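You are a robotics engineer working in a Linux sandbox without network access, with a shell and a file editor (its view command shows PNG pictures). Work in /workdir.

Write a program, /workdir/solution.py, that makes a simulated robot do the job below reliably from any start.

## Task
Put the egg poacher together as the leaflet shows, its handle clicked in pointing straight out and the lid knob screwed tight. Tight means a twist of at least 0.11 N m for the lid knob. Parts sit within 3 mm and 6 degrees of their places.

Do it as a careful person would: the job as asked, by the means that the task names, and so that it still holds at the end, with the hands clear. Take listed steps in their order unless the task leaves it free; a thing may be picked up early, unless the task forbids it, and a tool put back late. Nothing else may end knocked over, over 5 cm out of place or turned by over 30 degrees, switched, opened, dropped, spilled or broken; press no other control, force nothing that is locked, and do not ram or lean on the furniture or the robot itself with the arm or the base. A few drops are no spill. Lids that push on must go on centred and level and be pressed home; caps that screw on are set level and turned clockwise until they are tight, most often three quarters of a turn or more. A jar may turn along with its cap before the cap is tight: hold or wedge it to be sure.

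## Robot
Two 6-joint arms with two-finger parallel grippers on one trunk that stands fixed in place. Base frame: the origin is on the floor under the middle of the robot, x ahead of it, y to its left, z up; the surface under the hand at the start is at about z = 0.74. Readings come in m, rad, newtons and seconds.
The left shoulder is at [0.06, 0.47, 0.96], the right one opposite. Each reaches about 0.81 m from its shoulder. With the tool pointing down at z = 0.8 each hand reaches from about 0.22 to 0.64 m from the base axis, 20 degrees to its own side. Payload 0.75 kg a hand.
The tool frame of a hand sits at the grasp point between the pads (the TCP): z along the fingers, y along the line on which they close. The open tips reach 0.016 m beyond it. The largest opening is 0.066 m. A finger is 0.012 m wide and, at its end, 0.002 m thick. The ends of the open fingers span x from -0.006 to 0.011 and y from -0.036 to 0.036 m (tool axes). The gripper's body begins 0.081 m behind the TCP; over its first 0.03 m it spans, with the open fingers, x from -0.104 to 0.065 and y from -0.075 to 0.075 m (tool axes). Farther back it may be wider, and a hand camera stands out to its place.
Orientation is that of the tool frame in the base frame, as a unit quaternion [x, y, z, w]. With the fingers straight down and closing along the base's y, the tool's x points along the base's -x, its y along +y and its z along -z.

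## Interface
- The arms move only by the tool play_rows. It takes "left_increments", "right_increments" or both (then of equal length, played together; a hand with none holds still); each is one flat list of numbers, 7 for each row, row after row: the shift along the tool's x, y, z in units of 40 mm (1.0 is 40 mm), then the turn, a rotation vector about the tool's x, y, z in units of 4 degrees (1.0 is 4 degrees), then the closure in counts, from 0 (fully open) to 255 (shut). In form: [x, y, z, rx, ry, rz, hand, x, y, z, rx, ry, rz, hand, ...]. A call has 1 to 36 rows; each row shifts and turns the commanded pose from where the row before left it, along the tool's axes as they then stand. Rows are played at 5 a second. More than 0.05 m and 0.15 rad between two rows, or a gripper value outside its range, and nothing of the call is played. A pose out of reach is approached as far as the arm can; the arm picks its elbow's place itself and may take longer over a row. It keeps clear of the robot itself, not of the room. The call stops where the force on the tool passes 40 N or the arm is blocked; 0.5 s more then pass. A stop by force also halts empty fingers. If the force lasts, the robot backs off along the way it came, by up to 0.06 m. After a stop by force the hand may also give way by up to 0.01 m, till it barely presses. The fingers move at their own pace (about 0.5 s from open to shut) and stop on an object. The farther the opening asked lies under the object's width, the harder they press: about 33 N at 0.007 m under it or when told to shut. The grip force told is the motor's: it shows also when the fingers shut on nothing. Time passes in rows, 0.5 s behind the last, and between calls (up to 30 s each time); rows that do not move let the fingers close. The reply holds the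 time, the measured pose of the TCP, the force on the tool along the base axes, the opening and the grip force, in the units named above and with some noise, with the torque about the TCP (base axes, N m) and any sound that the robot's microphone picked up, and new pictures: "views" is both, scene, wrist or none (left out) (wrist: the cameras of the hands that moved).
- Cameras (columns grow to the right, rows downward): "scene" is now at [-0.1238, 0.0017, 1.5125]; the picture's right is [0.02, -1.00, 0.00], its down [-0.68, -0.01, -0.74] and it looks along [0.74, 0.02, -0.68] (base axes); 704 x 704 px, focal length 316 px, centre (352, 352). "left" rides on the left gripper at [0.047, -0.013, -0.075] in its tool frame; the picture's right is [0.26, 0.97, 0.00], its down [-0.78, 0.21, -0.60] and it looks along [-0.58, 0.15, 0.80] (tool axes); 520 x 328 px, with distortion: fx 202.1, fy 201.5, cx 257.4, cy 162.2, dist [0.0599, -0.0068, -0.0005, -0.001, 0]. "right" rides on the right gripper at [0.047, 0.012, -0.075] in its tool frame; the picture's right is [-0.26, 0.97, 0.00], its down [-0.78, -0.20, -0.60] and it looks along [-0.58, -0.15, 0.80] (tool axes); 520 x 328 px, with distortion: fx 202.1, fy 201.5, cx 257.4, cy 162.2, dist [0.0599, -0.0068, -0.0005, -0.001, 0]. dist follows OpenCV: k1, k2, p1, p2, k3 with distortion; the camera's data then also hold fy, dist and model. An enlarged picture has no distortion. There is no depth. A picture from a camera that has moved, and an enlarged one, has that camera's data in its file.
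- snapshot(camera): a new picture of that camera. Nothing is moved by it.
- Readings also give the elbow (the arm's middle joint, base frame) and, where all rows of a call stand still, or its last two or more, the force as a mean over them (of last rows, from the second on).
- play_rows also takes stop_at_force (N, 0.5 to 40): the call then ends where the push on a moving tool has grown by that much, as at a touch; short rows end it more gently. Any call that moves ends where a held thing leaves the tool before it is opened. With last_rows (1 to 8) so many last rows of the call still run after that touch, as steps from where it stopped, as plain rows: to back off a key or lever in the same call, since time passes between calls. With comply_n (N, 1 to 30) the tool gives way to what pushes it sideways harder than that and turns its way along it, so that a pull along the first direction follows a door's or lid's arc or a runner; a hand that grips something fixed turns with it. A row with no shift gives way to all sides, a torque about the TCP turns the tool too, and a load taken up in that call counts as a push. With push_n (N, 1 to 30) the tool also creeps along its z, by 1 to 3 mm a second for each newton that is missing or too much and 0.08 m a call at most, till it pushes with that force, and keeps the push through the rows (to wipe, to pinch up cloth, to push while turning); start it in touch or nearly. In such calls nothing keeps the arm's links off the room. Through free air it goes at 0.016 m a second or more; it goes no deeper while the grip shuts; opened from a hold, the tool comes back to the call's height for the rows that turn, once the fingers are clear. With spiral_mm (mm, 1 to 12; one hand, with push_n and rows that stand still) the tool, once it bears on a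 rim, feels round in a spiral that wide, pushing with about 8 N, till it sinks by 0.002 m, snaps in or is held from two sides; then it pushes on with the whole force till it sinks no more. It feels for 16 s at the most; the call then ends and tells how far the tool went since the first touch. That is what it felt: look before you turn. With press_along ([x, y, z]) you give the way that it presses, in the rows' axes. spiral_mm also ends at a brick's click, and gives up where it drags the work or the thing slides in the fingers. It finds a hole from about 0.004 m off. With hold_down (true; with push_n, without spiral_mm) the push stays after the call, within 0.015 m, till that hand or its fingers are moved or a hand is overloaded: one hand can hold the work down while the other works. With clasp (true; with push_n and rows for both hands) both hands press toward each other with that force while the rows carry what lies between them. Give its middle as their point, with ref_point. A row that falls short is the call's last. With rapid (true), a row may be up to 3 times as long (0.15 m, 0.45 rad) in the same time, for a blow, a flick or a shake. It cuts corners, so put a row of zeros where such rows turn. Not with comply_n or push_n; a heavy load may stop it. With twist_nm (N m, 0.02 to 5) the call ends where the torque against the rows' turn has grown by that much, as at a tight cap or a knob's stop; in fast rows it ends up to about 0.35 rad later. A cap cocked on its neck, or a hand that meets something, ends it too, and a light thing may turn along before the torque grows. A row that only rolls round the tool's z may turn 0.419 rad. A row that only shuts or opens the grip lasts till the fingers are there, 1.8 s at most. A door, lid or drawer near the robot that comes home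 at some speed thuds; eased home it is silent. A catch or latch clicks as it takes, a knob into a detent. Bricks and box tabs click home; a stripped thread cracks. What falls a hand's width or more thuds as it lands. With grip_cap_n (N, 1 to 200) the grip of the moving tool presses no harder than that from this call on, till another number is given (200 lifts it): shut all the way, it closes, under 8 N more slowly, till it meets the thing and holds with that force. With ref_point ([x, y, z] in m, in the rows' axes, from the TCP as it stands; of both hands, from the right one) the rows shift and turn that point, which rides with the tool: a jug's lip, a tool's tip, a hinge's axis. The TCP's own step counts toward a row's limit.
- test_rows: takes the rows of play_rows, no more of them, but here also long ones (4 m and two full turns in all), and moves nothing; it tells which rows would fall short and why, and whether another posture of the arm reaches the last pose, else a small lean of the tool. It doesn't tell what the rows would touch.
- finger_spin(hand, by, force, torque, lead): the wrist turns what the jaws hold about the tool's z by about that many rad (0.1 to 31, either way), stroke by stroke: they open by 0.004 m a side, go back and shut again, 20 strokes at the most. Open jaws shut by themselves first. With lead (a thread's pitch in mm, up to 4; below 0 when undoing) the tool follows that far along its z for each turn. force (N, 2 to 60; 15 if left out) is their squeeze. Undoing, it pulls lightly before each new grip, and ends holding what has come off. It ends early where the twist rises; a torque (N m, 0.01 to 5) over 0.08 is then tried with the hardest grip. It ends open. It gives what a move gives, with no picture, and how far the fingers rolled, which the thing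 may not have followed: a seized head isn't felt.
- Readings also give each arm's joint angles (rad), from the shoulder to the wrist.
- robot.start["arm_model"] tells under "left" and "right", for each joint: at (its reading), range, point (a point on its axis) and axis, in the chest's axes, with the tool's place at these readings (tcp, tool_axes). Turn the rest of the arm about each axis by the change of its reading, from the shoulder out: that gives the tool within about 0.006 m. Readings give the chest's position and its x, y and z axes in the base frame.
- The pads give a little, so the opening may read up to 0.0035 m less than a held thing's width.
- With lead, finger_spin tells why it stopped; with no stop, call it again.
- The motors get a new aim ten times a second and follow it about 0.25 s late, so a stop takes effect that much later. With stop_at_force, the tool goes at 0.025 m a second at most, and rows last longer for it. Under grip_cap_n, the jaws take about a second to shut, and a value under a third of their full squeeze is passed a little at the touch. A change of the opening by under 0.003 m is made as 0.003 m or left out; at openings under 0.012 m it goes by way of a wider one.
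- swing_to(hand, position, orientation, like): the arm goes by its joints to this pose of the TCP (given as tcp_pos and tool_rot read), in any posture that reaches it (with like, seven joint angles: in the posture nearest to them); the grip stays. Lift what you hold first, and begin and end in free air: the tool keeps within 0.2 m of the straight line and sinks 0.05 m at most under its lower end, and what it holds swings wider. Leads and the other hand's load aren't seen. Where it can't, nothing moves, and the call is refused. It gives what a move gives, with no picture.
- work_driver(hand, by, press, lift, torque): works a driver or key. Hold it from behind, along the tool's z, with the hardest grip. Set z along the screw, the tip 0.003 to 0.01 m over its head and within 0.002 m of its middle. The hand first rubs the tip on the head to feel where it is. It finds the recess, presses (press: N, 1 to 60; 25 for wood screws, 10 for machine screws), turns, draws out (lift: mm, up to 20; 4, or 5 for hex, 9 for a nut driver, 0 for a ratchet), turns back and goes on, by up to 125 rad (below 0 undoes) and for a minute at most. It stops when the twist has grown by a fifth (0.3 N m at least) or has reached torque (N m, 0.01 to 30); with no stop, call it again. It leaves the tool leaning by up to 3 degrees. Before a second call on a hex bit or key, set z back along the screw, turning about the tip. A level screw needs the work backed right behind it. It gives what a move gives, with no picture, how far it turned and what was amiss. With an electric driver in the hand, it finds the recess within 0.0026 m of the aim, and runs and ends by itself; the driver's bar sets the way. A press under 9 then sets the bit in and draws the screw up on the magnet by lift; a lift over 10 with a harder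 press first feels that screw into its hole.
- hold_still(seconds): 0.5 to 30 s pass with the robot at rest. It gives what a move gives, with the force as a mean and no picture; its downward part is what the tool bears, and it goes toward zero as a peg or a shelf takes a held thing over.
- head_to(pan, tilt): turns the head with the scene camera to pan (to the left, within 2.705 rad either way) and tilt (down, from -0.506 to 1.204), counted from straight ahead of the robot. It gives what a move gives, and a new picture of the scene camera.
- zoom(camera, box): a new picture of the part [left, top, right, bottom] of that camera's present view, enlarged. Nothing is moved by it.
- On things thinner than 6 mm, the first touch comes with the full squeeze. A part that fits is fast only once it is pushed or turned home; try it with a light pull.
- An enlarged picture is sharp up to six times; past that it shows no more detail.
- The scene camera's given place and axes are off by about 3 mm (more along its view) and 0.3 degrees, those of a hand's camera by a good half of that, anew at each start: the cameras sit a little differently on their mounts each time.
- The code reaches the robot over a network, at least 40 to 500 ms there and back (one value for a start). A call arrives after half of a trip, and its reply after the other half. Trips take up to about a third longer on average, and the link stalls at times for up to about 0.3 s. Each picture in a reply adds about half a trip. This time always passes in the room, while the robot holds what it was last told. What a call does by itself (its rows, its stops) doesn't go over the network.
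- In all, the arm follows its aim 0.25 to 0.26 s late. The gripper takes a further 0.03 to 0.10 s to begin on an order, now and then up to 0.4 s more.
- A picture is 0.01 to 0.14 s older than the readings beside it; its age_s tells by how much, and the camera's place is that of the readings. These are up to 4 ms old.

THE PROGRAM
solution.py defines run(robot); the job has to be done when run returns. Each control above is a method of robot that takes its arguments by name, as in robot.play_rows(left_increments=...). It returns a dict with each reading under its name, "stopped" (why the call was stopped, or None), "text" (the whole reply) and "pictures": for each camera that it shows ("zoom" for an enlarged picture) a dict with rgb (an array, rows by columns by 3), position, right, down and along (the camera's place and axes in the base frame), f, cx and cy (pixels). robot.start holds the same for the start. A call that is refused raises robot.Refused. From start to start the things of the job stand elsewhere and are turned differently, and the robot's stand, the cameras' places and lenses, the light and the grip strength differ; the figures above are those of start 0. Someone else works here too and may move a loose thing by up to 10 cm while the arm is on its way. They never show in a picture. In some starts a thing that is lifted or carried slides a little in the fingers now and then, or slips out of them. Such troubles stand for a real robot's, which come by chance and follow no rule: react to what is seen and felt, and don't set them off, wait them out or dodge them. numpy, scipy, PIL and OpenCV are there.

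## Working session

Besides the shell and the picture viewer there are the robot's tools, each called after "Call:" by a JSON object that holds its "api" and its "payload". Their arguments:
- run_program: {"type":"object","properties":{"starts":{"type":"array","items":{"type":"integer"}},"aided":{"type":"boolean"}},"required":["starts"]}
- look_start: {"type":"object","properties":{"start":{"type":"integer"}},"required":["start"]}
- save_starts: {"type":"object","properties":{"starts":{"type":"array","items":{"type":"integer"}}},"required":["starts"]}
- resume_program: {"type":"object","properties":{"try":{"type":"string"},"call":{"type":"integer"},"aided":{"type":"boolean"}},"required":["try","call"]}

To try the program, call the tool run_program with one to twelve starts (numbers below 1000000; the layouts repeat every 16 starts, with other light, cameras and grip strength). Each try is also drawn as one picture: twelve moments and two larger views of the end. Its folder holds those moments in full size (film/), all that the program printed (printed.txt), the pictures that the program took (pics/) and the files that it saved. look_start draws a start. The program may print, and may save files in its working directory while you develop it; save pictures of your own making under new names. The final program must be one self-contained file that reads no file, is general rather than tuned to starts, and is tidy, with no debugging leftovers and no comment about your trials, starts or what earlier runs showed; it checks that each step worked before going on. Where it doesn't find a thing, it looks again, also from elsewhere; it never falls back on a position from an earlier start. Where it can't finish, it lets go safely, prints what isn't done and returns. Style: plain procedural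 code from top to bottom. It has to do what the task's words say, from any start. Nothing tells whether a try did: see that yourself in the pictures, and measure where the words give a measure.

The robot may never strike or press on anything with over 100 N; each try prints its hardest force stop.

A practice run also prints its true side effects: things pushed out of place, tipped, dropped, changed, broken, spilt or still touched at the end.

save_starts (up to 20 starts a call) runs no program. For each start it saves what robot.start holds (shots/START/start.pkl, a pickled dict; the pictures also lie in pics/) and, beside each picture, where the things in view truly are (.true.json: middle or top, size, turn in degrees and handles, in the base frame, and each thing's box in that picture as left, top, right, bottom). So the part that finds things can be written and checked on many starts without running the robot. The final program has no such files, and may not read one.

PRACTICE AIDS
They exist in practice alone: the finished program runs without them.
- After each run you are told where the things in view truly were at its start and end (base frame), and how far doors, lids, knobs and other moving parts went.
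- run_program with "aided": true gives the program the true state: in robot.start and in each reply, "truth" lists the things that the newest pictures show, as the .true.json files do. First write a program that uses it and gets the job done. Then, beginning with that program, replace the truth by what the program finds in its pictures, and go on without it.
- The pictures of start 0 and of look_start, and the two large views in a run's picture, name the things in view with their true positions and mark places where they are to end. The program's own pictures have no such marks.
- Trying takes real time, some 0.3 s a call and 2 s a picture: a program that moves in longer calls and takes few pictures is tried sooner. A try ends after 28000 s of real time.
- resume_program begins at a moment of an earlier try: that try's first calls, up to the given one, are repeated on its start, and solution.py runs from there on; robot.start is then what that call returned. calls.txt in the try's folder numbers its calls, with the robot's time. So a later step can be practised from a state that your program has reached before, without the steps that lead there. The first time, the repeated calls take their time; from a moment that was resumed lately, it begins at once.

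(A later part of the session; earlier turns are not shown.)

```bash
cd /workdir; ls; wc -l src/*.py
```

```text
__pycache__
build.py
cl.sh
corr.pkl
dev_tail.py
dv.py
ed.py
fl.sh
g1.py
g2.py
g3.py
g4.py
g5.py
g6.py
g7.py
g8.py
g9.py
geo.py
k1.py
k2.py
kin.py
kn.py
lg.sh
lib.py
main.py
mont.py
ov.py
pics
rs.py
runs
shots
solution.py
src
start0
t1.py
t10.py
t11.py
t12.py
t13.py
t14.py
t15.py
t16.py
t2.py
t3.py
t4.py
t5.py
t6.py
t7.py
t8.py
t9.py
tr.py
vis.py
vision.py
x1.py
x2.py
x3.py
x4.py
x5.py
   76 src/a_poses.py
  130 src/b_shapes.py
  163 src/c_pictures.py
  276 src/d_survey.py
  304 src/e_arms.py
  160 src/f_plans.py
  105 src/g_handling.py
  232 src/h_steps.py
 1446 total
```

```bash
cd /workdir; cat src/h_steps.py
```

```text
# ---------------------------------------------------------------- the leaflet's steps

# How far over its seat a part meets the seat's rim, and how far over it the part has surely gone past that rim.
RIM = {"handle": 12.4 * MM, "insert": 15.5 * MM, **dict.fromkeys(CUPS, 20 * MM), "lid": 7 * MM, "knob": 11 * MM}
PAST_RIM = {"handle": 6 * MM, "insert": 4 * MM, **dict.fromkeys(CUPS, 5 * MM), "lid": 3.2 * MM, "knob": 8 * MM}


def look_at_seat(job, name, T):
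    """Measures the place of what a part goes onto. The empty hand looks from nearly the posture T in which it will
    come back with the part, so that the arm's errors cancel, but drawn back so far that its camera sees the whole."""
    base = base_of(name)
    back = unit(T[:3, 0] * [1, 1, 0])
    view = moved(T, 60 * MM * UP + np.clip((job.places[base][:3, 3] - T[:3, 3]) @ back + 55 * MM, 0, 80 * MM) * back)
    travel(job, "right", moved(view, 30 * MM * UP))
    sight(job, "right", base)
    follow(job, "right", [view], 10 * MM)
    sight(job, "right", base)


def fetch(job, name):
    """Picks a part up with the right hand, having looked at its seat. Tells the seat."""
    base, upright = base_of(name), name == "knob"
    grip = choose_grip(job, "right", name, seats(job, name), upright)
    seat = within(job.places[base], grip.goal)
    look_at_seat(job, name, grip.goal @ grip.pose)
    seat, lean = job.places[base] @ seat, job.lean["right"]
    pick_up(job, "right", name, seat[None], upright)
    job.lean["right"] = lean
    return seat


def load_pose(job):
    return tool(job, "right") @ job.grasp["right"]


def spot_pan(job, radius):
    """The pan's close-up and its fit, within radius of where the last survey found it, and the pose that the held
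    part would have in that picture if the arm were true."""
    last = job.surveyed["pan"][0]
    pic = close_up(job, carry(last, [0.04, 0, 0.04]))
    load = last @ within(job.places["pan"], load_pose(job))
    covers = [(PARTS[job.held["right"]], load)]
    return pic, locate(pic, assembly(job, pic, GROUPS["pan"]), [last], radius, loose(5, 0.05, 2, 0.1), covers), load


def miss(job, seat):
    """How far beside its seat the scene camera shows the held part to be as it rests on the seat's rim."""
    name = job.held["right"]
    pic, pan, load = spot_pan(job, 20 * MM)
    base, seat = (pan.pose @ within(job.places["pan"], T) for T in (job.places[base_of(name)], seat))
    load[2, 3] = min(load[2, 3], seat[2, 3] + RIM[name])
    covers = [(PARTS[base_of(name)], base)] if name != "knob" else []
    fit = locate(pic, PARTS[name], [load], 8 * MM, loose(4, 1, 1, 0.3), covers)
    return np.clip(gap(seat, fit.pose)[:3] * [1, 1, 0], -20 * MM, 20 * MM)


def press(job, force, steps, **options):
    """Plays steps while the right hand presses straight down."""
    return play(job, "right", steps, push_n=force, press_along=[float(v) for v in -tool(job, "right")[2, :3]], **options)


def is_in(job, seat):
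    """Whether the held part has gone past its seat's rim all round. It may have slid in the fingers, so it looks."""
    name = job.held["right"]
    if name in ("insert", "lid") or load_pose(job)[2, 3] - seat[2, 3] > PAST_RIM[name]:
        sight_load(job, "right")
    cocked = name in ("insert", "lid") and tilt_of(load_pose(job)) > (2.5 if name == "lid" else 6)
    return load_pose(job)[2, 3] - seat[2, 3] < PAST_RIM[name] and not cocked


def put_on(job, name):
    """Fetches a part and brings it down into its seat. Where it catches on the rim, it feels for the opening or
    tries again with a better aim. Tells the seat."""
    seat = aim = fetch(job, name)
    for attempt in range(5):
        over = moved(aim, (RIM[name] + 4 * MM) * UP)
        way = slant("right", holding(job, "right", over))
        (rise_to if attempt else travel)(job, "right", moved(holding(job, "right", over), 60 * MM * way))
        if attempt == 0:
            pan = spot_pan(job, 6 * MM)[1]
            if pan.score < 0.35 or np.linalg.norm(gap(job.surveyed["pan"][0], pan.pose)[:3]) > 2.5 * MM:
                raise Mishap("the pan has been moved")
        sight_load(job, "right")
        if np.linalg.norm(lower(job, "right", holding(job, "right", over), way)[:2]) > 1.5 * MM and attempt < 2:
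            continue
        sink(job, "right", RIM[name] + 12 * MM)
        if name in ("handle", "knob") and not is_in(job, seat):
            press(job, 6, np.zeros((4, 6)), spiral_mm=5)
        if is_in(job, seat):
            return seat
        aim = moved(seat, gap(seat, load_pose(job))[:3] * [1, 1, 0] - miss(job, seat))
    raise Mishap(f"the {name} does not go into its seat")


def note_seated(job, name, seat):
    job.held["right"], job.places[name] = None, seat
    job.seated.append(name)


def click_in_handle(job):
    """Sets the handle's peg into the pan's lug and presses, harder each time, till it is heard to snap in."""
    seat = put_on(job, "handle")
    for force in (14, 20, 25, 30, 30):
        press(job, force, np.zeros((8, 6)))
        if "heard" in job.now["text"]:
            note_seated(job, "handle", seat)
            return let_go(job, "right")
    raise Mishap("the handle does not click in")


def roll(degrees, rows):
    """Steps that turn the tool about its own axis, clockwise as seen from behind it."""
    return np.tile([0, 0, 0, 0, 0, np.radians(degrees) / rows], (rows, 1))


def grip_knob_anew(job, at):
    """Eases off, opens the fingers, turns them back by whole lobes to about a roll of the wrist, and grips again."""
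    sunk = job.places["knob"][2, 3] + 28 * MM - tool(job, "right")[2, 3]
    pressed = (2 if job.now["stopped"] else 6) * MM
    follow(job, "right", [moved(tool(job, "right"), (pressed + np.clip(sunk + 2 * MM, -2 * MM, 5 * MM)) * UP)])
    set_fingers(job, "right", 56 * MM)
    play(job, "right", roll(30 * round((at - roll_of("right", tool(job, "right"))) / 30), 12))
    height = tool(job, "right")[2, 3] - job.places["knob"][2, 3]
    if not 36 * MM < set_fingers(job, "right", 0.0) < 44 * MM or not 15 * MM < height < 39 * MM:
        raise Mishap("the right hand has lost its grip on the knob")


def tighten_knob(job):
    """Screws the gripped knob down, stroke by stroke, till the twist rises. Then it tightens it slowly, pressing so
    that the lid cannot turn along, and does so once more to see that it turns no farther."""
    for _ in range(14):
        stroke = 120 - roll_of("right", tool(job, "right"))
        stopped = press(job, 4, roll(stroke, max(1, min(36, round(stroke / 6.5)))), twist_nm=0.08)
        for _ in range(3 if stopped else 0):
            grip_knob_anew(job, 0)
            before = yaw_of(tool(job, "right"))
            press(job, 10, np.zeros((6, 6)))
            if "torque grew" not in (press(job, 10, roll(36, 36), twist_nm=0.17) or ""):
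                break
            if wrap(before - yaw_of(tool(job, "right"))) < 7:
                job.tight = True
                return let_go(job, "right")
        grip_knob_anew(job, -120)
    raise Mishap("the knob does not get tight")


def next_step(job):
    """Does the next thing that the leaflet asks for, or that makes way for it."""
    far = from_shoulder("right", job.places["pan"][:3, 3])
    if far > 0.58 and job.seated[-1:] == ["lid"]:
        return shift(job, job.seated.pop())
    if not job.seated or far > 0.56 and "lid" not in job.seated:
        goal, crowd, kept_free = work_spot(job)
        if crowd:
            return shift(job, crowd[0], kept_free)
        if gap(job.places["pan"], goal)[:3].any():
            return draw_pan(job, goal)
    if "knob" in job.seated:
        take_hold(job, "right", "knob", job.places["knob"][None], upright=True)
        job.held["right"] = None
        return tighten_knob(job)
    name = next(name for name in PARTS if name != "pan" and name not in job.seated)
    choices = [cup for cup in CUPS if cup not in job.seated] if name in CUPS else [name]
    cost, name = min((choose_grip(job, "right", name, seats(job, name), name == "knob").cost, name) for name in choices)
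    if cost > 10 * (1 + job.shifts[name]):
        job.shifts[name] += 1
        return shift(job, name)
    job.tries[name] += 1
    if name == "handle":
        return click_in_handle(job)
    note_seated(job, name, put_on(job, name))
    return tighten_knob(job) if name == "knob" else let_go(job, "right")


def clear_hands(job):
    """Stands what a hand still holds on a free place of the table, and takes the hands up and away."""
    for hand, name in job.held.items():
        if name and name != "pan" and job.now[hand + "_opening"] > 1 * MM:
            rise_to(job, hand, moved(tool(job, hand), 50 * MM * UP))
            sight_load(job, hand)
            job.places[name] = tool(job, hand) @ job.grasp[hand]
            goals = free_spot(job, hand, name)[0]
            ends = np.array([holding(job, hand, goal) for goal in goals])
            set_down(job, hand, goals[strain(job, hand, ends, 0.05, posts_round(job, name)).argmin()])
        elif np.linalg.norm(gap(tool(job, hand), PARKED[hand])[:3]) > 0.04:
            let_go(job, hand)


def recover(job):
    """Clears the hands after a mishap. A part that cannot be stood on the table is at last let go where it is."""
    for attempt in range(4):
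        try:
            return clear_hands(job)
        except (Mishap, job.robot.Refused) as mishap:
            print("While clearing the hands:", mishap)
            if attempt > 0:
                job.held = dict.fromkeys(SHOULDER)


def begin(robot):
    job = SimpleNamespace(robot=robot, now=robot.start, places={}, surveyed={}, seated=[], doubted=set(), tight=False,
                          tries=dict.fromkeys(PARTS, 0), shifts=dict.fromkeys(PARTS, 0), misses=dict.fromkeys(PARTS, 0),
                          touched=set(), mount={}, mount_told={}, lens={}, descent={}, grasp={},
                          held=dict.fromkeys(SHOULDER), opening=dict.fromkeys(SHOULDER, OPEN),
                          lean=dict.fromkeys(SHOULDER, np.zeros(2)),
                          lean_spread=dict.fromkeys(SHOULDER, np.radians(4) ** 2 * np.eye(2)))
    for hand in SHOULDER:
        measure_mount(job, hand, robot.start["pictures"][hand])
    job.scene = act(job, "head_to", pan=-0.1, tilt=0.86)["pictures"]["scene"]
    return job


def run(robot):
    job, mishaps = begin(robot), 0
    for _ in range(80):
        try:
            survey(job)
            if job.tight:
                break
            next_step(job)
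        except (Mishap, robot.Refused) as mishap:
            print("Mishap:", mishap)
            mishaps += 1
            recover(job)
            if mishaps > 20:
                break
    undone = [f"the {name} is not fitted" for name in PARTS if name != "pan" and name not in job.seated]
    undone += [f"the {name} may not sit right" for name in job.doubted if name in job.seated]
    undone += [] if job.tight else ["the knob is not tight"]
    print("Not done: " + "; ".join(undone) if undone else "The egg poacher is put together.")
```

```bash
cd /workdir; cat src/a_poses.py src/b_shapes.py src/c_pictures.py
```

```text
"""Puts the egg poacher together: handle, insert, four cups, lid and knob, in the leaflet's order.

The parts are found by fitting their edges to the cameras' pictures. The pan is drawn to where the right hand can work
on it from above, and the left hand passes over what lies out of the right hand's reach. Before each step the table
is looked over anew, so that whatever has been moved, has slipped or has not gone home is taken up again.
"""
from types import SimpleNamespace

import cv2
import numpy as np
from scipy.spatial import cKDTree
from scipy.spatial.transform import Rotation

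MM = 0.001
UP = np.array([0.0, 0.0, 1.0])
TABLE = 0.74
BOARD_TOP = TABLE + 12 * MM
SHOULDER = {"left": np.array([0.06, 0.47, 0.96]), "right": np.array([0.06, -0.47, 0.96])}


# ---------------------------------------------------------------- poses

def unit(v):
    return v / np.maximum(np.linalg.norm(v, axis=-1, keepdims=True), 1e-12)


def frame(position=(0, 0, 0), rotvec=(0, 0, 0)):
    T = np.eye(4)
    T[:3, :3] = Rotation.from_rotvec(rotvec).as_matrix()
    T[:3, 3] = position
    return T


def spin(degrees, axis=UP):
    return frame(rotvec=np.radians(degrees) * np.asarray(axis))


def heading(degrees):
    return np.array([np.cos(np.radians(degrees)), np.sin(np.radians(degrees)), 0.0])


def carry(T, points):
    return np.asarray(points, float) @ T[:3, :3].T + T[:3, 3]


def moved(T, shift=(0, 0, 0), turn=(0, 0, 0)):
    """T shifted, and turned about its own origin, both in the outer axes."""
    out = frame(T[:3, 3] + shift, turn)
    out[:3, :3] = out[:3, :3] @ T[:3, :3]
    return out


def gap(A, B):
    """The shift and the turn, in one vector, that move A to B."""
    return np.r_[B[:3, 3] - A[:3, 3], Rotation.from_matrix(B[:3, :3] @ A[:3, :3].T).as_rotvec()]


def within(outer, T):
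    """T as seen from the frame outer."""
    return np.linalg.solve(outer, T)


def yaw_of(T):
    return np.degrees(np.arctan2(T[..., 1, 0] - T[..., 0, 1], T[..., 0, 0] + T[..., 1, 1]))


def tilt_of(T):
    return np.degrees(np.arccos(np.clip(T[..., 2, 2], -1, 1)))


def levelled(T):
    return frame(T[:3, 3]) @ spin(yaw_of(T))


def wrap(degrees, period=360):
    return (degrees + period / 2) % period - period / 2


# ---------------------------------------------------------------- shapes

def chain(corners, pitch):
    """Points along a chain of straight edges, each with its tangent."""
    out = []
    for a, b in zip(np.array(corners[:-1], float), np.array(corners[1:], float)):
        n = int(np.clip(1.5 * np.linalg.norm(b - a) / pitch, 2, 40))
        out += [np.r_[a + (b - a) * (k + 1) / (n + 1), unit(b - a)] for k in range(n)]
    return np.array(out)


def shape(rings=(), walls=(), loops=(), rounded=(), rounding=3.0, dents=1.2, profile=(), bores=(), boxes=(), posts=(),
          pitch=3.0, period=0):
    """A part's edges, in mm: rings (x, y, z, r), outlines of cones (r0, z0, r1, z1) round its axis, chains of sharp
    edges, and chains of rounded ones, which show only as the outline, with dents of so much. The turned profile, less
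    its bores (x, y, r), and the boxes hide edges. The posts (x, y, top, r) are the room that the part takes up.
    It looks the same after a turn by period degrees (0: by any)."""
    sharp, round_edges = [chain(loop, pitch) for loop in loops], [chain(loop, pitch) for loop in rounded]
    for x, y, z, r in rings:
        a = np.linspace(0, 2 * np.pi, int(np.clip(2 * np.pi * r / pitch, 24, 120)), endpoint=False)
        sharp.append(np.c_[x + r * np.cos(a), y + r * np.sin(a), 0 * a + z, -np.sin(a), np.cos(a), 0 * a])
    cones = [(r0 + (r1 - r0) * t, z0 + (z1 - z0) * t, r1 - r0, z1 - z0)
             for r0, z0, r1, z1 in walls for t in np.linspace(0.15, 0.85, 5)]
    solid = np.zeros((400, 480), np.uint8)
    if len(profile):
        cv2.fillPoly(solid, [np.round(np.array(profile) * 4 + [0, 160]).astype(np.int32)], 1)
        solid = cv2.erode(solid, np.ones((5, 5), np.uint8))
    points = np.vstack(sharp + round_edges)[:, :3] * MM
    return SimpleNamespace(sharp=np.vstack(sharp) * MM, rods=np.vstack(round_edges + [np.zeros((0, 6))]) * MM,
                           cones=np.array(cones, float).reshape(-1, 4) * MM, solid=solid, period=period,
                           rounding=rounding * MM, dents=dents * MM,
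                           bores=np.array(bores, float).reshape(-1, 3) * MM,
                           boxes=np.array(boxes, float).reshape(-1, 2, 3) * MM, posts=np.array(posts, float) * MM,
                           points=points, middle=(points.min(0) + points.max(0)) / 2,
                           radius=np.ptp(points, axis=0).max() / 2)


def hidden(part, points, eye):
    """Which points (in the part's frame) the part's solid hides from the eye."""
    way = unit(eye - points)
    out = np.zeros(len(points), bool)
    if part.solid.any():
        ray = points[:, None] + way[:, None] * np.r_[1.5:30:1.0, 30:2000 * part.radius + 20:2.0][:, None] * MM
        r = np.clip(np.hypot(ray[..., 0], ray[..., 1]) * 4000, 0, 479).astype(int)
        z = np.clip(ray[..., 2] * 4000 + 160, 0, 399).astype(int)
        inside = part.solid[z, r] > 0
        for x, y, radius in part.bores:
            inside &= np.hypot(ray[..., 0] - x, ray[..., 1] - y) > radius + 0.5 * MM
        out |= inside.any(1)
    for low, high in part.boxes:
        a, b = (low + 0.4 * MM - points) / (way + 1e-12), (high - 0.4 * MM - points) / (way + 1e-12)
        out |= np.maximum(np.minimum(a, b).max(1), 0) < np.maximum(a, b).min(1)
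    return out


def covered(covers, points, eye):
    """Which points are hidden from the eye by any of some parts, each given with its pose."""
    out = np.zeros(len(points), bool)
    for part, T in covers:
        out |= hidden(part, carry(np.linalg.inv(T), points), carry(np.linalg.inv(T), eye))
    return out


def edges_seen(part, eye):
    """Points and tangents of the edges and outlines that show from the eye (all in the part's frame)."""
    r, z, dr, dz = part.cones.T
    cosine = (dz * r + dr * (eye[2] - z)) / (dz * np.hypot(eye[0], eye[1]) + 1e-12)
    ok = np.abs(cosine) < 0.98
    r, z, dr, dz = (np.tile(v[ok], 2) for v in (r, z, dr, dz))
    a = np.arctan2(eye[1], eye[0]) + np.r_[np.arccos(cosine[ok]), -np.arccos(cosine[ok])]
    rods = np.vstack([part.rods, part.rods * [1, 1, 1, -1, -1, -1]])
    aside = unit(np.cross(rods[:, 3:], eye - rods[:, :3]))
    outermost = (aside @ part.rods[:, :3].T).max(1, initial=-1) < (aside * rods[:, :3]).sum(1) + part.dents
    edges = np.vstack([part.sharp, (rods + np.c_[part.rounding * aside, 0 * aside])[outermost],
                       np.c_[r * np.cos(a), r * np.sin(a), z, dr * np.cos(a), dr * np.sin(a), dz]])
    points, tangents = edges[:, :3], unit(edges[:, 3:])
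    show = ~hidden(part, points, eye)
    return points[show], tangents[show]


# Each part's frame has its origin at the middle of its underside (the handle's: of its peg's) and z up.
# x points to the pan's lug, along the handle, to a cup's tab and between two holes of the insert.
# The board's origin is the middle of its top; its posts are the handle's rests and the leaflet's foot behind it.
HOLES = [52 * heading(a)[:2] for a in (45, 135, 225, 315)]
HANDLE_PLAN = [(-8, -6.95), (135.9, -10.45), (144, -2.2), (144, 2.2), (135.9, 10.45), (-8, 6.95), (-8, -6.95)]
BOARD = shape(loops=[[(-160, -430, 0), (160, -430, 0), (160, 430, 0), (-160, 430, 0), (-160, -430, 0)],
                     [(-160, -430, -12), (-160, 430, -12)]],
              posts=[(x, y, 20, 12) for x in (-138, -125, -112) for y in (-233, -317)]
              + [(220, y, 20, 30) for y in range(-210, 211, 42)])
PAN = shape(rings=[(0, 0, 58, 101.5), (0, 0, 58, 98.5), (0, 0, 42.5, 92.3), (0, 0, 3, 86), (0, 0, 40.5, 101.5),
                   (117.3, 0, 35, 7.2)],
            loops=[[(101, -11.7, z), (128, -11.7, z), (128, 11.7, z), (101, 11.7, z)] for z in (34.7, 21.3)],
            profile=[(0, 0), (88, 0), (96, 11), (96, 38), (101.5, 40.5), (101.5, 58), (98.5, 58), (98.5, 42.5),
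                     (92.3, 42.5), (92.3, 10), (86, 3), (0, 3)],
            boxes=[[(100, -12, 21), (128, 12, 35)]], posts=[(0, 0, 58, 102), (116, 0, 35, 16)], period=360)
LUG = SimpleNamespace(**{**vars(PAN), "sharp": PAN.sharp[PAN.sharp[:, 0] > 103 * MM]})
HANDLE = shape(rings=[(18, 0, 32.3, 6.05)] * 2 + [(0, 0, 0, 6.1)], walls=[(6.1, 1, 6.1, 12)],
               rounded=[[(x, y, z) for x, y in HANDLE_PLAN] for z in (15, 27.3)]
               + [[(x, y, 15), (x, y, 27.3)] for x, y in HANDLE_PLAN[:-1]],
               profile=[(0, 0), (6, 0), (6, 12), (0, 12)], boxes=[[(-10, -9.3, 12.2), (138, 9.3, 30)]],
               posts=[(x, 0, 32, 15) for x in range(0, 140, 19)], pitch=2.5, period=360)
INSERT = shape(rings=[(x, y, z, r) for x, y, r in [(0, 0, 97)] + [(*h, 28.5) for h in HOLES] for z in (0, 3)]
               + [(0, 0, 28.5, 8.5), (0, 0, 11, 8.7)], walls=[(9, 11, 9, 28)],
               profile=[(0, 0), (97, 0), (97, 3), (4, 3), (4, 11), (9, 11), (9, 29), (0, 29)],
               bores=[(*h, 28.5) for h in HOLES], posts=[(0, 0, 3, 97), (0, 0, 29, 9)], pitch=4.5, period=90)
CUP = shape(rings=[(0, 0, 27, 31.5), (0, 0, 27, 25.7), (0, 0, 2, 20), (0, 0, 10, 24.8)],
            loops=[[(r, -8, 27), (r, -8, 43.7), (r, 8, 43.7), (r, 8, 27)] for r in (27.2, 30.4)],
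            profile=[(0, 0), (18, 0), (24.8, 10), (27, 25), (31.5, 25), (31.5, 27), (0, 27)],
            boxes=[[(27.2, -8, 27), (30.4, 8, 44)]], posts=[(0, 0, 27, 32), (26, 0, 44, 8)], period=360)
LID = shape(rings=[(0, 0, 7, 102.5), (0, 0, 9, 102.5), (0, 0, 12, 93.9), (0, 0, 66, 2)]
            + [(0, 0, 55, 13), (0, 0, 39.5, 14)] * 2, walls=[(14, 40, 14, 54), (2.9, 55, 2.9, 65)] * 2,
            rounded=[[(*84.5 * heading(a)[:2], 23.7) for a in np.arange(0, 361, 7.5)]], rounding=8, dents=3, pitch=4,
            profile=[(0, 0), (96, 0), (96, 7), (102.5, 7), (102.5, 9), (93.5, 12), (92, 23), (86, 29), (50, 36),
                     (14, 39.5), (14, 55), (3, 55), (3, 66), (0, 66)],
            posts=[(0, 0, 12, 103), (0, 0, 31, 93), (0, 0, 39, 50), (0, 0, 66, 14)])
LOBES = [(19.3 + 0.56 * np.cos(np.radians(12 * a))) * heading(a)[:2] for a in np.arange(0, 361, 7.5)]
KNOB = shape(rings=[(0, 0, 0, 13), (0, 0, 0, 4.3), (0, 0, 27.3, 18.8)], walls=[(21, 14, 21, 26), (13, 0, 13, 7)],
             rounded=[[(*corner, z) for corner in LOBES] for z in (14.35, 24.9)], rounding=1.5, dents=1.9,
             profile=[(0, 0), (13, 0), (13, 7.5), (20.3, 13), (20.3, 26), (17, 27.6), (0, 28)],
             posts=[(0, 0, 28, 22)], period=30)
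CUPS = ("cup 1", "cup 2", "cup 3", "cup 4")
PARTS = {"pan": PAN, "handle": HANDLE, "insert": INSERT, **dict.fromkeys(CUPS, CUP), "lid": LID, "knob": KNOB}

# The fingers, in the tool's frame: the outline of the open tips, and the hull of one finger from its pad outward.
FINGERTIPS = shape(loops=[[(15, 47 * s, -14), (9.2, 33.4 * s, 16), (-1.2, 33.4 * s, 16), (-6.7, 33.4 * s, -14)]
                          for s in (1, -1)], pitch=1.5)
FINGER_HULL = [(-1.5, 0, 16), (9.5, 0, 16), (9.5, 1, 16), (-17, 0, -70), (17, 0, -45), (21, 25, -40), (-17, 25, -40),
               (21, 27, -48), (17, 27, -70), (-17, 27, -70)]


# ---------------------------------------------------------------- pictures

def project(pic, points):
    d = np.asarray(points, float) - pic["position"]
    depth = np.maximum(d @ pic["along"], 0.004)
    x, y = d @ pic["right"] / depth, d @ pic["down"] / depth
    if "dist" in pic:
        k1, k2, p1, p2 = pic["dist"][:4]
        r2 = np.minimum(x * x + y * y, 4.0)
        k = 1 + k1 * r2 + k2 * r2 * r2
        x, y = x * k + 2 * p1 * x * y + p2 * (r2 + 2 * x * x), y * k + p1 * (r2 + 2 * y * y) + 2 * p2 * x * y
    return np.stack([pic["cx"] + pic["f"] * x, pic["cy"] + pic.get("fy", pic["f"]) * y], -1)


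def sample(image, pixels):
    flat = pixels.reshape(-1, pixels.shape[-2], 2).astype(np.float32)
    out = cv2.remap(image, flat, None, cv2.INTER_LINEAR, borderMode=cv2.BORDER_REPLICATE)
    return out.reshape(pixels.shape[:-1] + image.shape[2:])


def prepare(pic):
    """A copy of a picture with what the edge search needs; "free" marks the pixels that may be used."""
    image = 16 * np.sqrt(pic["rgb"].astype(np.float32) + 4)
    soft = cv2.GaussianBlur(image, (0, 0), 1.2)
    gx, gy = cv2.Sobel(soft, -1, 1, 0, scale=1 / 8), cv2.Sobel(soft, -1, 0, 1, scale=1 / 8)
    return {**pic, **{key: np.array(pic[key], float) for key in ("position", "right", "down", "along")},
            "image": cv2.GaussianBlur(image, (0, 0), 0.7),
            "tensor": np.dstack([(gx * gx).sum(2), (gx * gy).sum(2), (gy * gy).sum(2)]),
            "free": np.pad(np.ones(np.subtract(image.shape[:2], 6), np.uint8), 3)}


def usable(pic, pixels):
    rows, columns = pic["free"].shape
    return pic["free"][np.clip(pixels[..., 1], 0, rows - 1).astype(int),
                       np.clip(pixels[..., 0], 0, columns - 1).astype(int)] > 0


def blot(pic, mask, points):
    """Clears the pixels of a mask that the hull of some points takes up in a picture."""
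    points = points[(points - pic["position"]) @ pic["along"] > 0.008]
    if len(points):
        hull = cv2.convexHull(project(pic, points).astype(np.int32))
        cv2.fillPoly(mask, [hull], 0)
        cv2.polylines(mask, [hull], True, 0, 7)


def outline(pic, part, T, covers=()):
    """A part's edge points that should show in a picture: in its own frame, as pixels, and their normals."""
    points, tangents = edges_seen(part, carry(np.linalg.inv(T), pic["position"]))
    world = carry(T, points)
    show = ((world - pic["position"]) @ pic["along"] > 0.02) & ~covered(covers, world, pic["position"])
    pixels = project(pic, world)
    along = unit(project(pic, carry(T, points + 1e-4 * tangents)) - pixels)
    return points[show], pixels[show], along[show][:, ::-1] * [1, -1]


def edge_strength(pic, pixels, normals):
    """From 0 to 1: how clearly edges with these normals run through each set of pixels."""
    xx, xy, yy = np.moveaxis(sample(pic["tensor"], pixels), -1, 0)
    across = xx * normals[..., 0] ** 2 + 2 * xy * normals[..., 0] * normals[..., 1] + yy * normals[..., 1] ** 2
    g = np.maximum(np.sqrt(np.maximum(across, 0)) - 1.5 * np.sqrt(np.maximum(xx + yy - across, 0)), 0)
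    show = usable(pic, pixels)
    return (g / (g + 3.0) * show).sum(-1) / (0.5 * show.sum(-1) + 0.5 * show.shape[-1])


def edge_offsets(pic, pixels, normals, reach):
    """For each pixel, the way along its normal to the best edge within reach, and that edge's clearness."""
    steps = np.arange(-reach - 1.0, reach + 1.01, 0.5)
    line = pixels[:, None] + steps[None, :, None] * normals[:, None]
    side = normals[:, None, ::-1] * [1, -1]
    colours = sum(sample(pic["image"], line + s * side) for s in (-1.2, 0, 1.2)) / 3
    g = np.linalg.norm(colours[:, 2:] - colours[:, :-2], axis=2)
    a, b, c = g[:, :-2], g[:, 1:-1], g[:, 2:]
    at = steps[2:-2]
    clear = b / (b + 5.0) * ((b >= a) & (b > c)) * usable(pic, line[:, 2:-2])
    best = (np.arange(len(g)), np.argmax(clear * np.exp(-(at / reach) ** 2), axis=1))
    fine = 0.25 * (a[best] - c[best]) / np.minimum(a[best] - 2 * b[best] + c[best], -1e-6)
    return at[best[1]] + np.clip(fine, -0.25, 0.25), clear[best]


def loose(shift, tilt, turn, rise=None):
    """A spread of so many mm sideways and up, and degrees of tilt and turn."""
    return np.diag(np.r_[np.array([shift, shift, shift if rise is None else rise]) * MM,
                         np.radians([tilt, tilt, turn])] ** 2)


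def refine(pic, part, T, prior, spread, covers=(), reaches=(6, 4, 3, 2, 2)):
    """Pulls a part's pose onto the picture's edges, held loosely to the prior pose by the 6 x 6 spread.
    The fit holds the pose, its spread, and as its score the share of the edges that the picture bears out."""
    hold = np.linalg.inv(spread)
    for reach in reaches:
        points, pixels, normals = outline(pic, part, T, covers)
        show = usable(pic, pixels)
        if show.sum() < 10:
            return SimpleNamespace(pose=T, spread=spread, score=0.0, borne=0.0)
        points, pixels, normals = points[show], pixels[show], normals[show]
        offsets, clear = edge_offsets(pic, pixels, normals, reach)
        arms = points @ T[:3, :3].T
        rates = np.stack([((project(pic, T[:3, 3] + arms + d) - pixels) * normals).sum(1)
                          for d in 1e-5 * np.eye(3)], 1) / 1e-5
        J = np.c_[rates, np.cross(arms, rates)]
        pull, step = hold @ gap(T, prior), np.zeros(6)
        for _ in range(4):
            w = 0.5 * clear ** 2 / (1 + ((offsets - J @ step) / (0.3 * reach)) ** 2) ** 2
            firm = J.T @ (J * w[:, None]) + hold
            step = np.linalg.solve(firm, J.T @ (w * offsets) + pull)
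        T = moved(T, step[:3], step[3:])
    borne = np.minimum(clear / 0.6, 1) * np.exp(-0.5 * ((offsets - J @ step) / 0.8) ** 2)
    return SimpleNamespace(pose=T, spread=np.linalg.inv(firm), score=borne.sum() / (len(borne) + 4),
                           borne=borne.sum())


def grid(half_x, half_y, stride):
    """Level shifts in rows and columns, up to so far each way."""
    xs, ys = (np.arange(-round(half / stride), round(half / stride) + 1) * stride for half in (half_x, half_y))
    return np.stack(np.meshgrid(xs, ys, [0.0], indexing="ij"), -1)[:, :, 0]


def peaks(score, size, keep):
    """The rows and columns of the highest few local maxima."""
    score = score.astype(np.float32)
    found = np.argwhere(score >= cv2.dilate(score, np.ones((size, size), np.uint8)))
    return sorted(map(tuple, found), key=lambda k: -score[k])[:keep]


def sweep(pic, part, T, half_x, half_y, covers=(), keep=2):
    """The best few places for a part as it slides level by up to so far from T, with their scores."""
    points, _, normals = outline(pic, part, T, covers)
    if len(points) < 10:
        return []
    pick = slice(None, None, max(1, len(points) // 80))
    world = carry(T, points[pick])
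    stride = max(1.8 * np.linalg.norm(world.mean(0) - pic["position"]) / pic["f"], min(half_x / 16, 4 * MM))
    shifts = grid(half_x, half_y, stride)
    score = np.vstack([edge_strength(pic, project(pic, rows[:, :, None] + world), normals[pick])
                       for rows in np.array_split(shifts, 1 + shifts.size // 12000)])
    return [(score[k], moved(T, shifts[k])) for k in peaks(score, 5, keep)]


def locate(pic, part, guesses, radius, spread, covers=(), keep=5):
    """The best fit of a part that lies within radius of one of the guessed poses."""
    starts = sorted(((score, T) for guess in guesses for score, T in sweep(pic, part, guess, radius, radius, covers)),
                    key=lambda start: -start[0])[:keep]
    fits = [refine(pic, part, T, T, spread, covers) for _, T in starts]
    fits.append(SimpleNamespace(pose=guesses[0], spread=spread, score=0.0, borne=0.0))
    return max(fits, key=lambda fit: fit.score)


def best_turn(pic, part, fit, spread, covers=()):
    """The fit, or a better one with the part turned about its own axis. The pan's turn shows by its lug alone."""
    if not part.period or part is HANDLE:
        return fit
    mark = LUG if part is PAN else part
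    stride = min(np.degrees(2.5 * MM / part.radius), part.period / 12)
    turned = [fit.pose @ spin(a) for a in np.arange(0, part.period, stride)]
    views = [outline(pic, mark, T, covers)[1:] for T in turned]
    score = np.array([edge_strength(pic, *view) * len(view[0]) ** 0.5 if len(view[0]) > 9 else 0 for view in views])
    fits = [fit] + [refine(pic, part, turned[k], turned[k], spread, covers, (4, 3, 2, 2))
                    for k, _ in peaks(score[:, None], 5, 3)]
    marks = [refine(pic, mark, fit.pose, fit.pose, loose(0.3, 0.1, 0.1), covers, (2,)) for fit in fits]
    return fits[np.argmax([seen.score * seen.borne ** 0.5 for seen in marks])]
```

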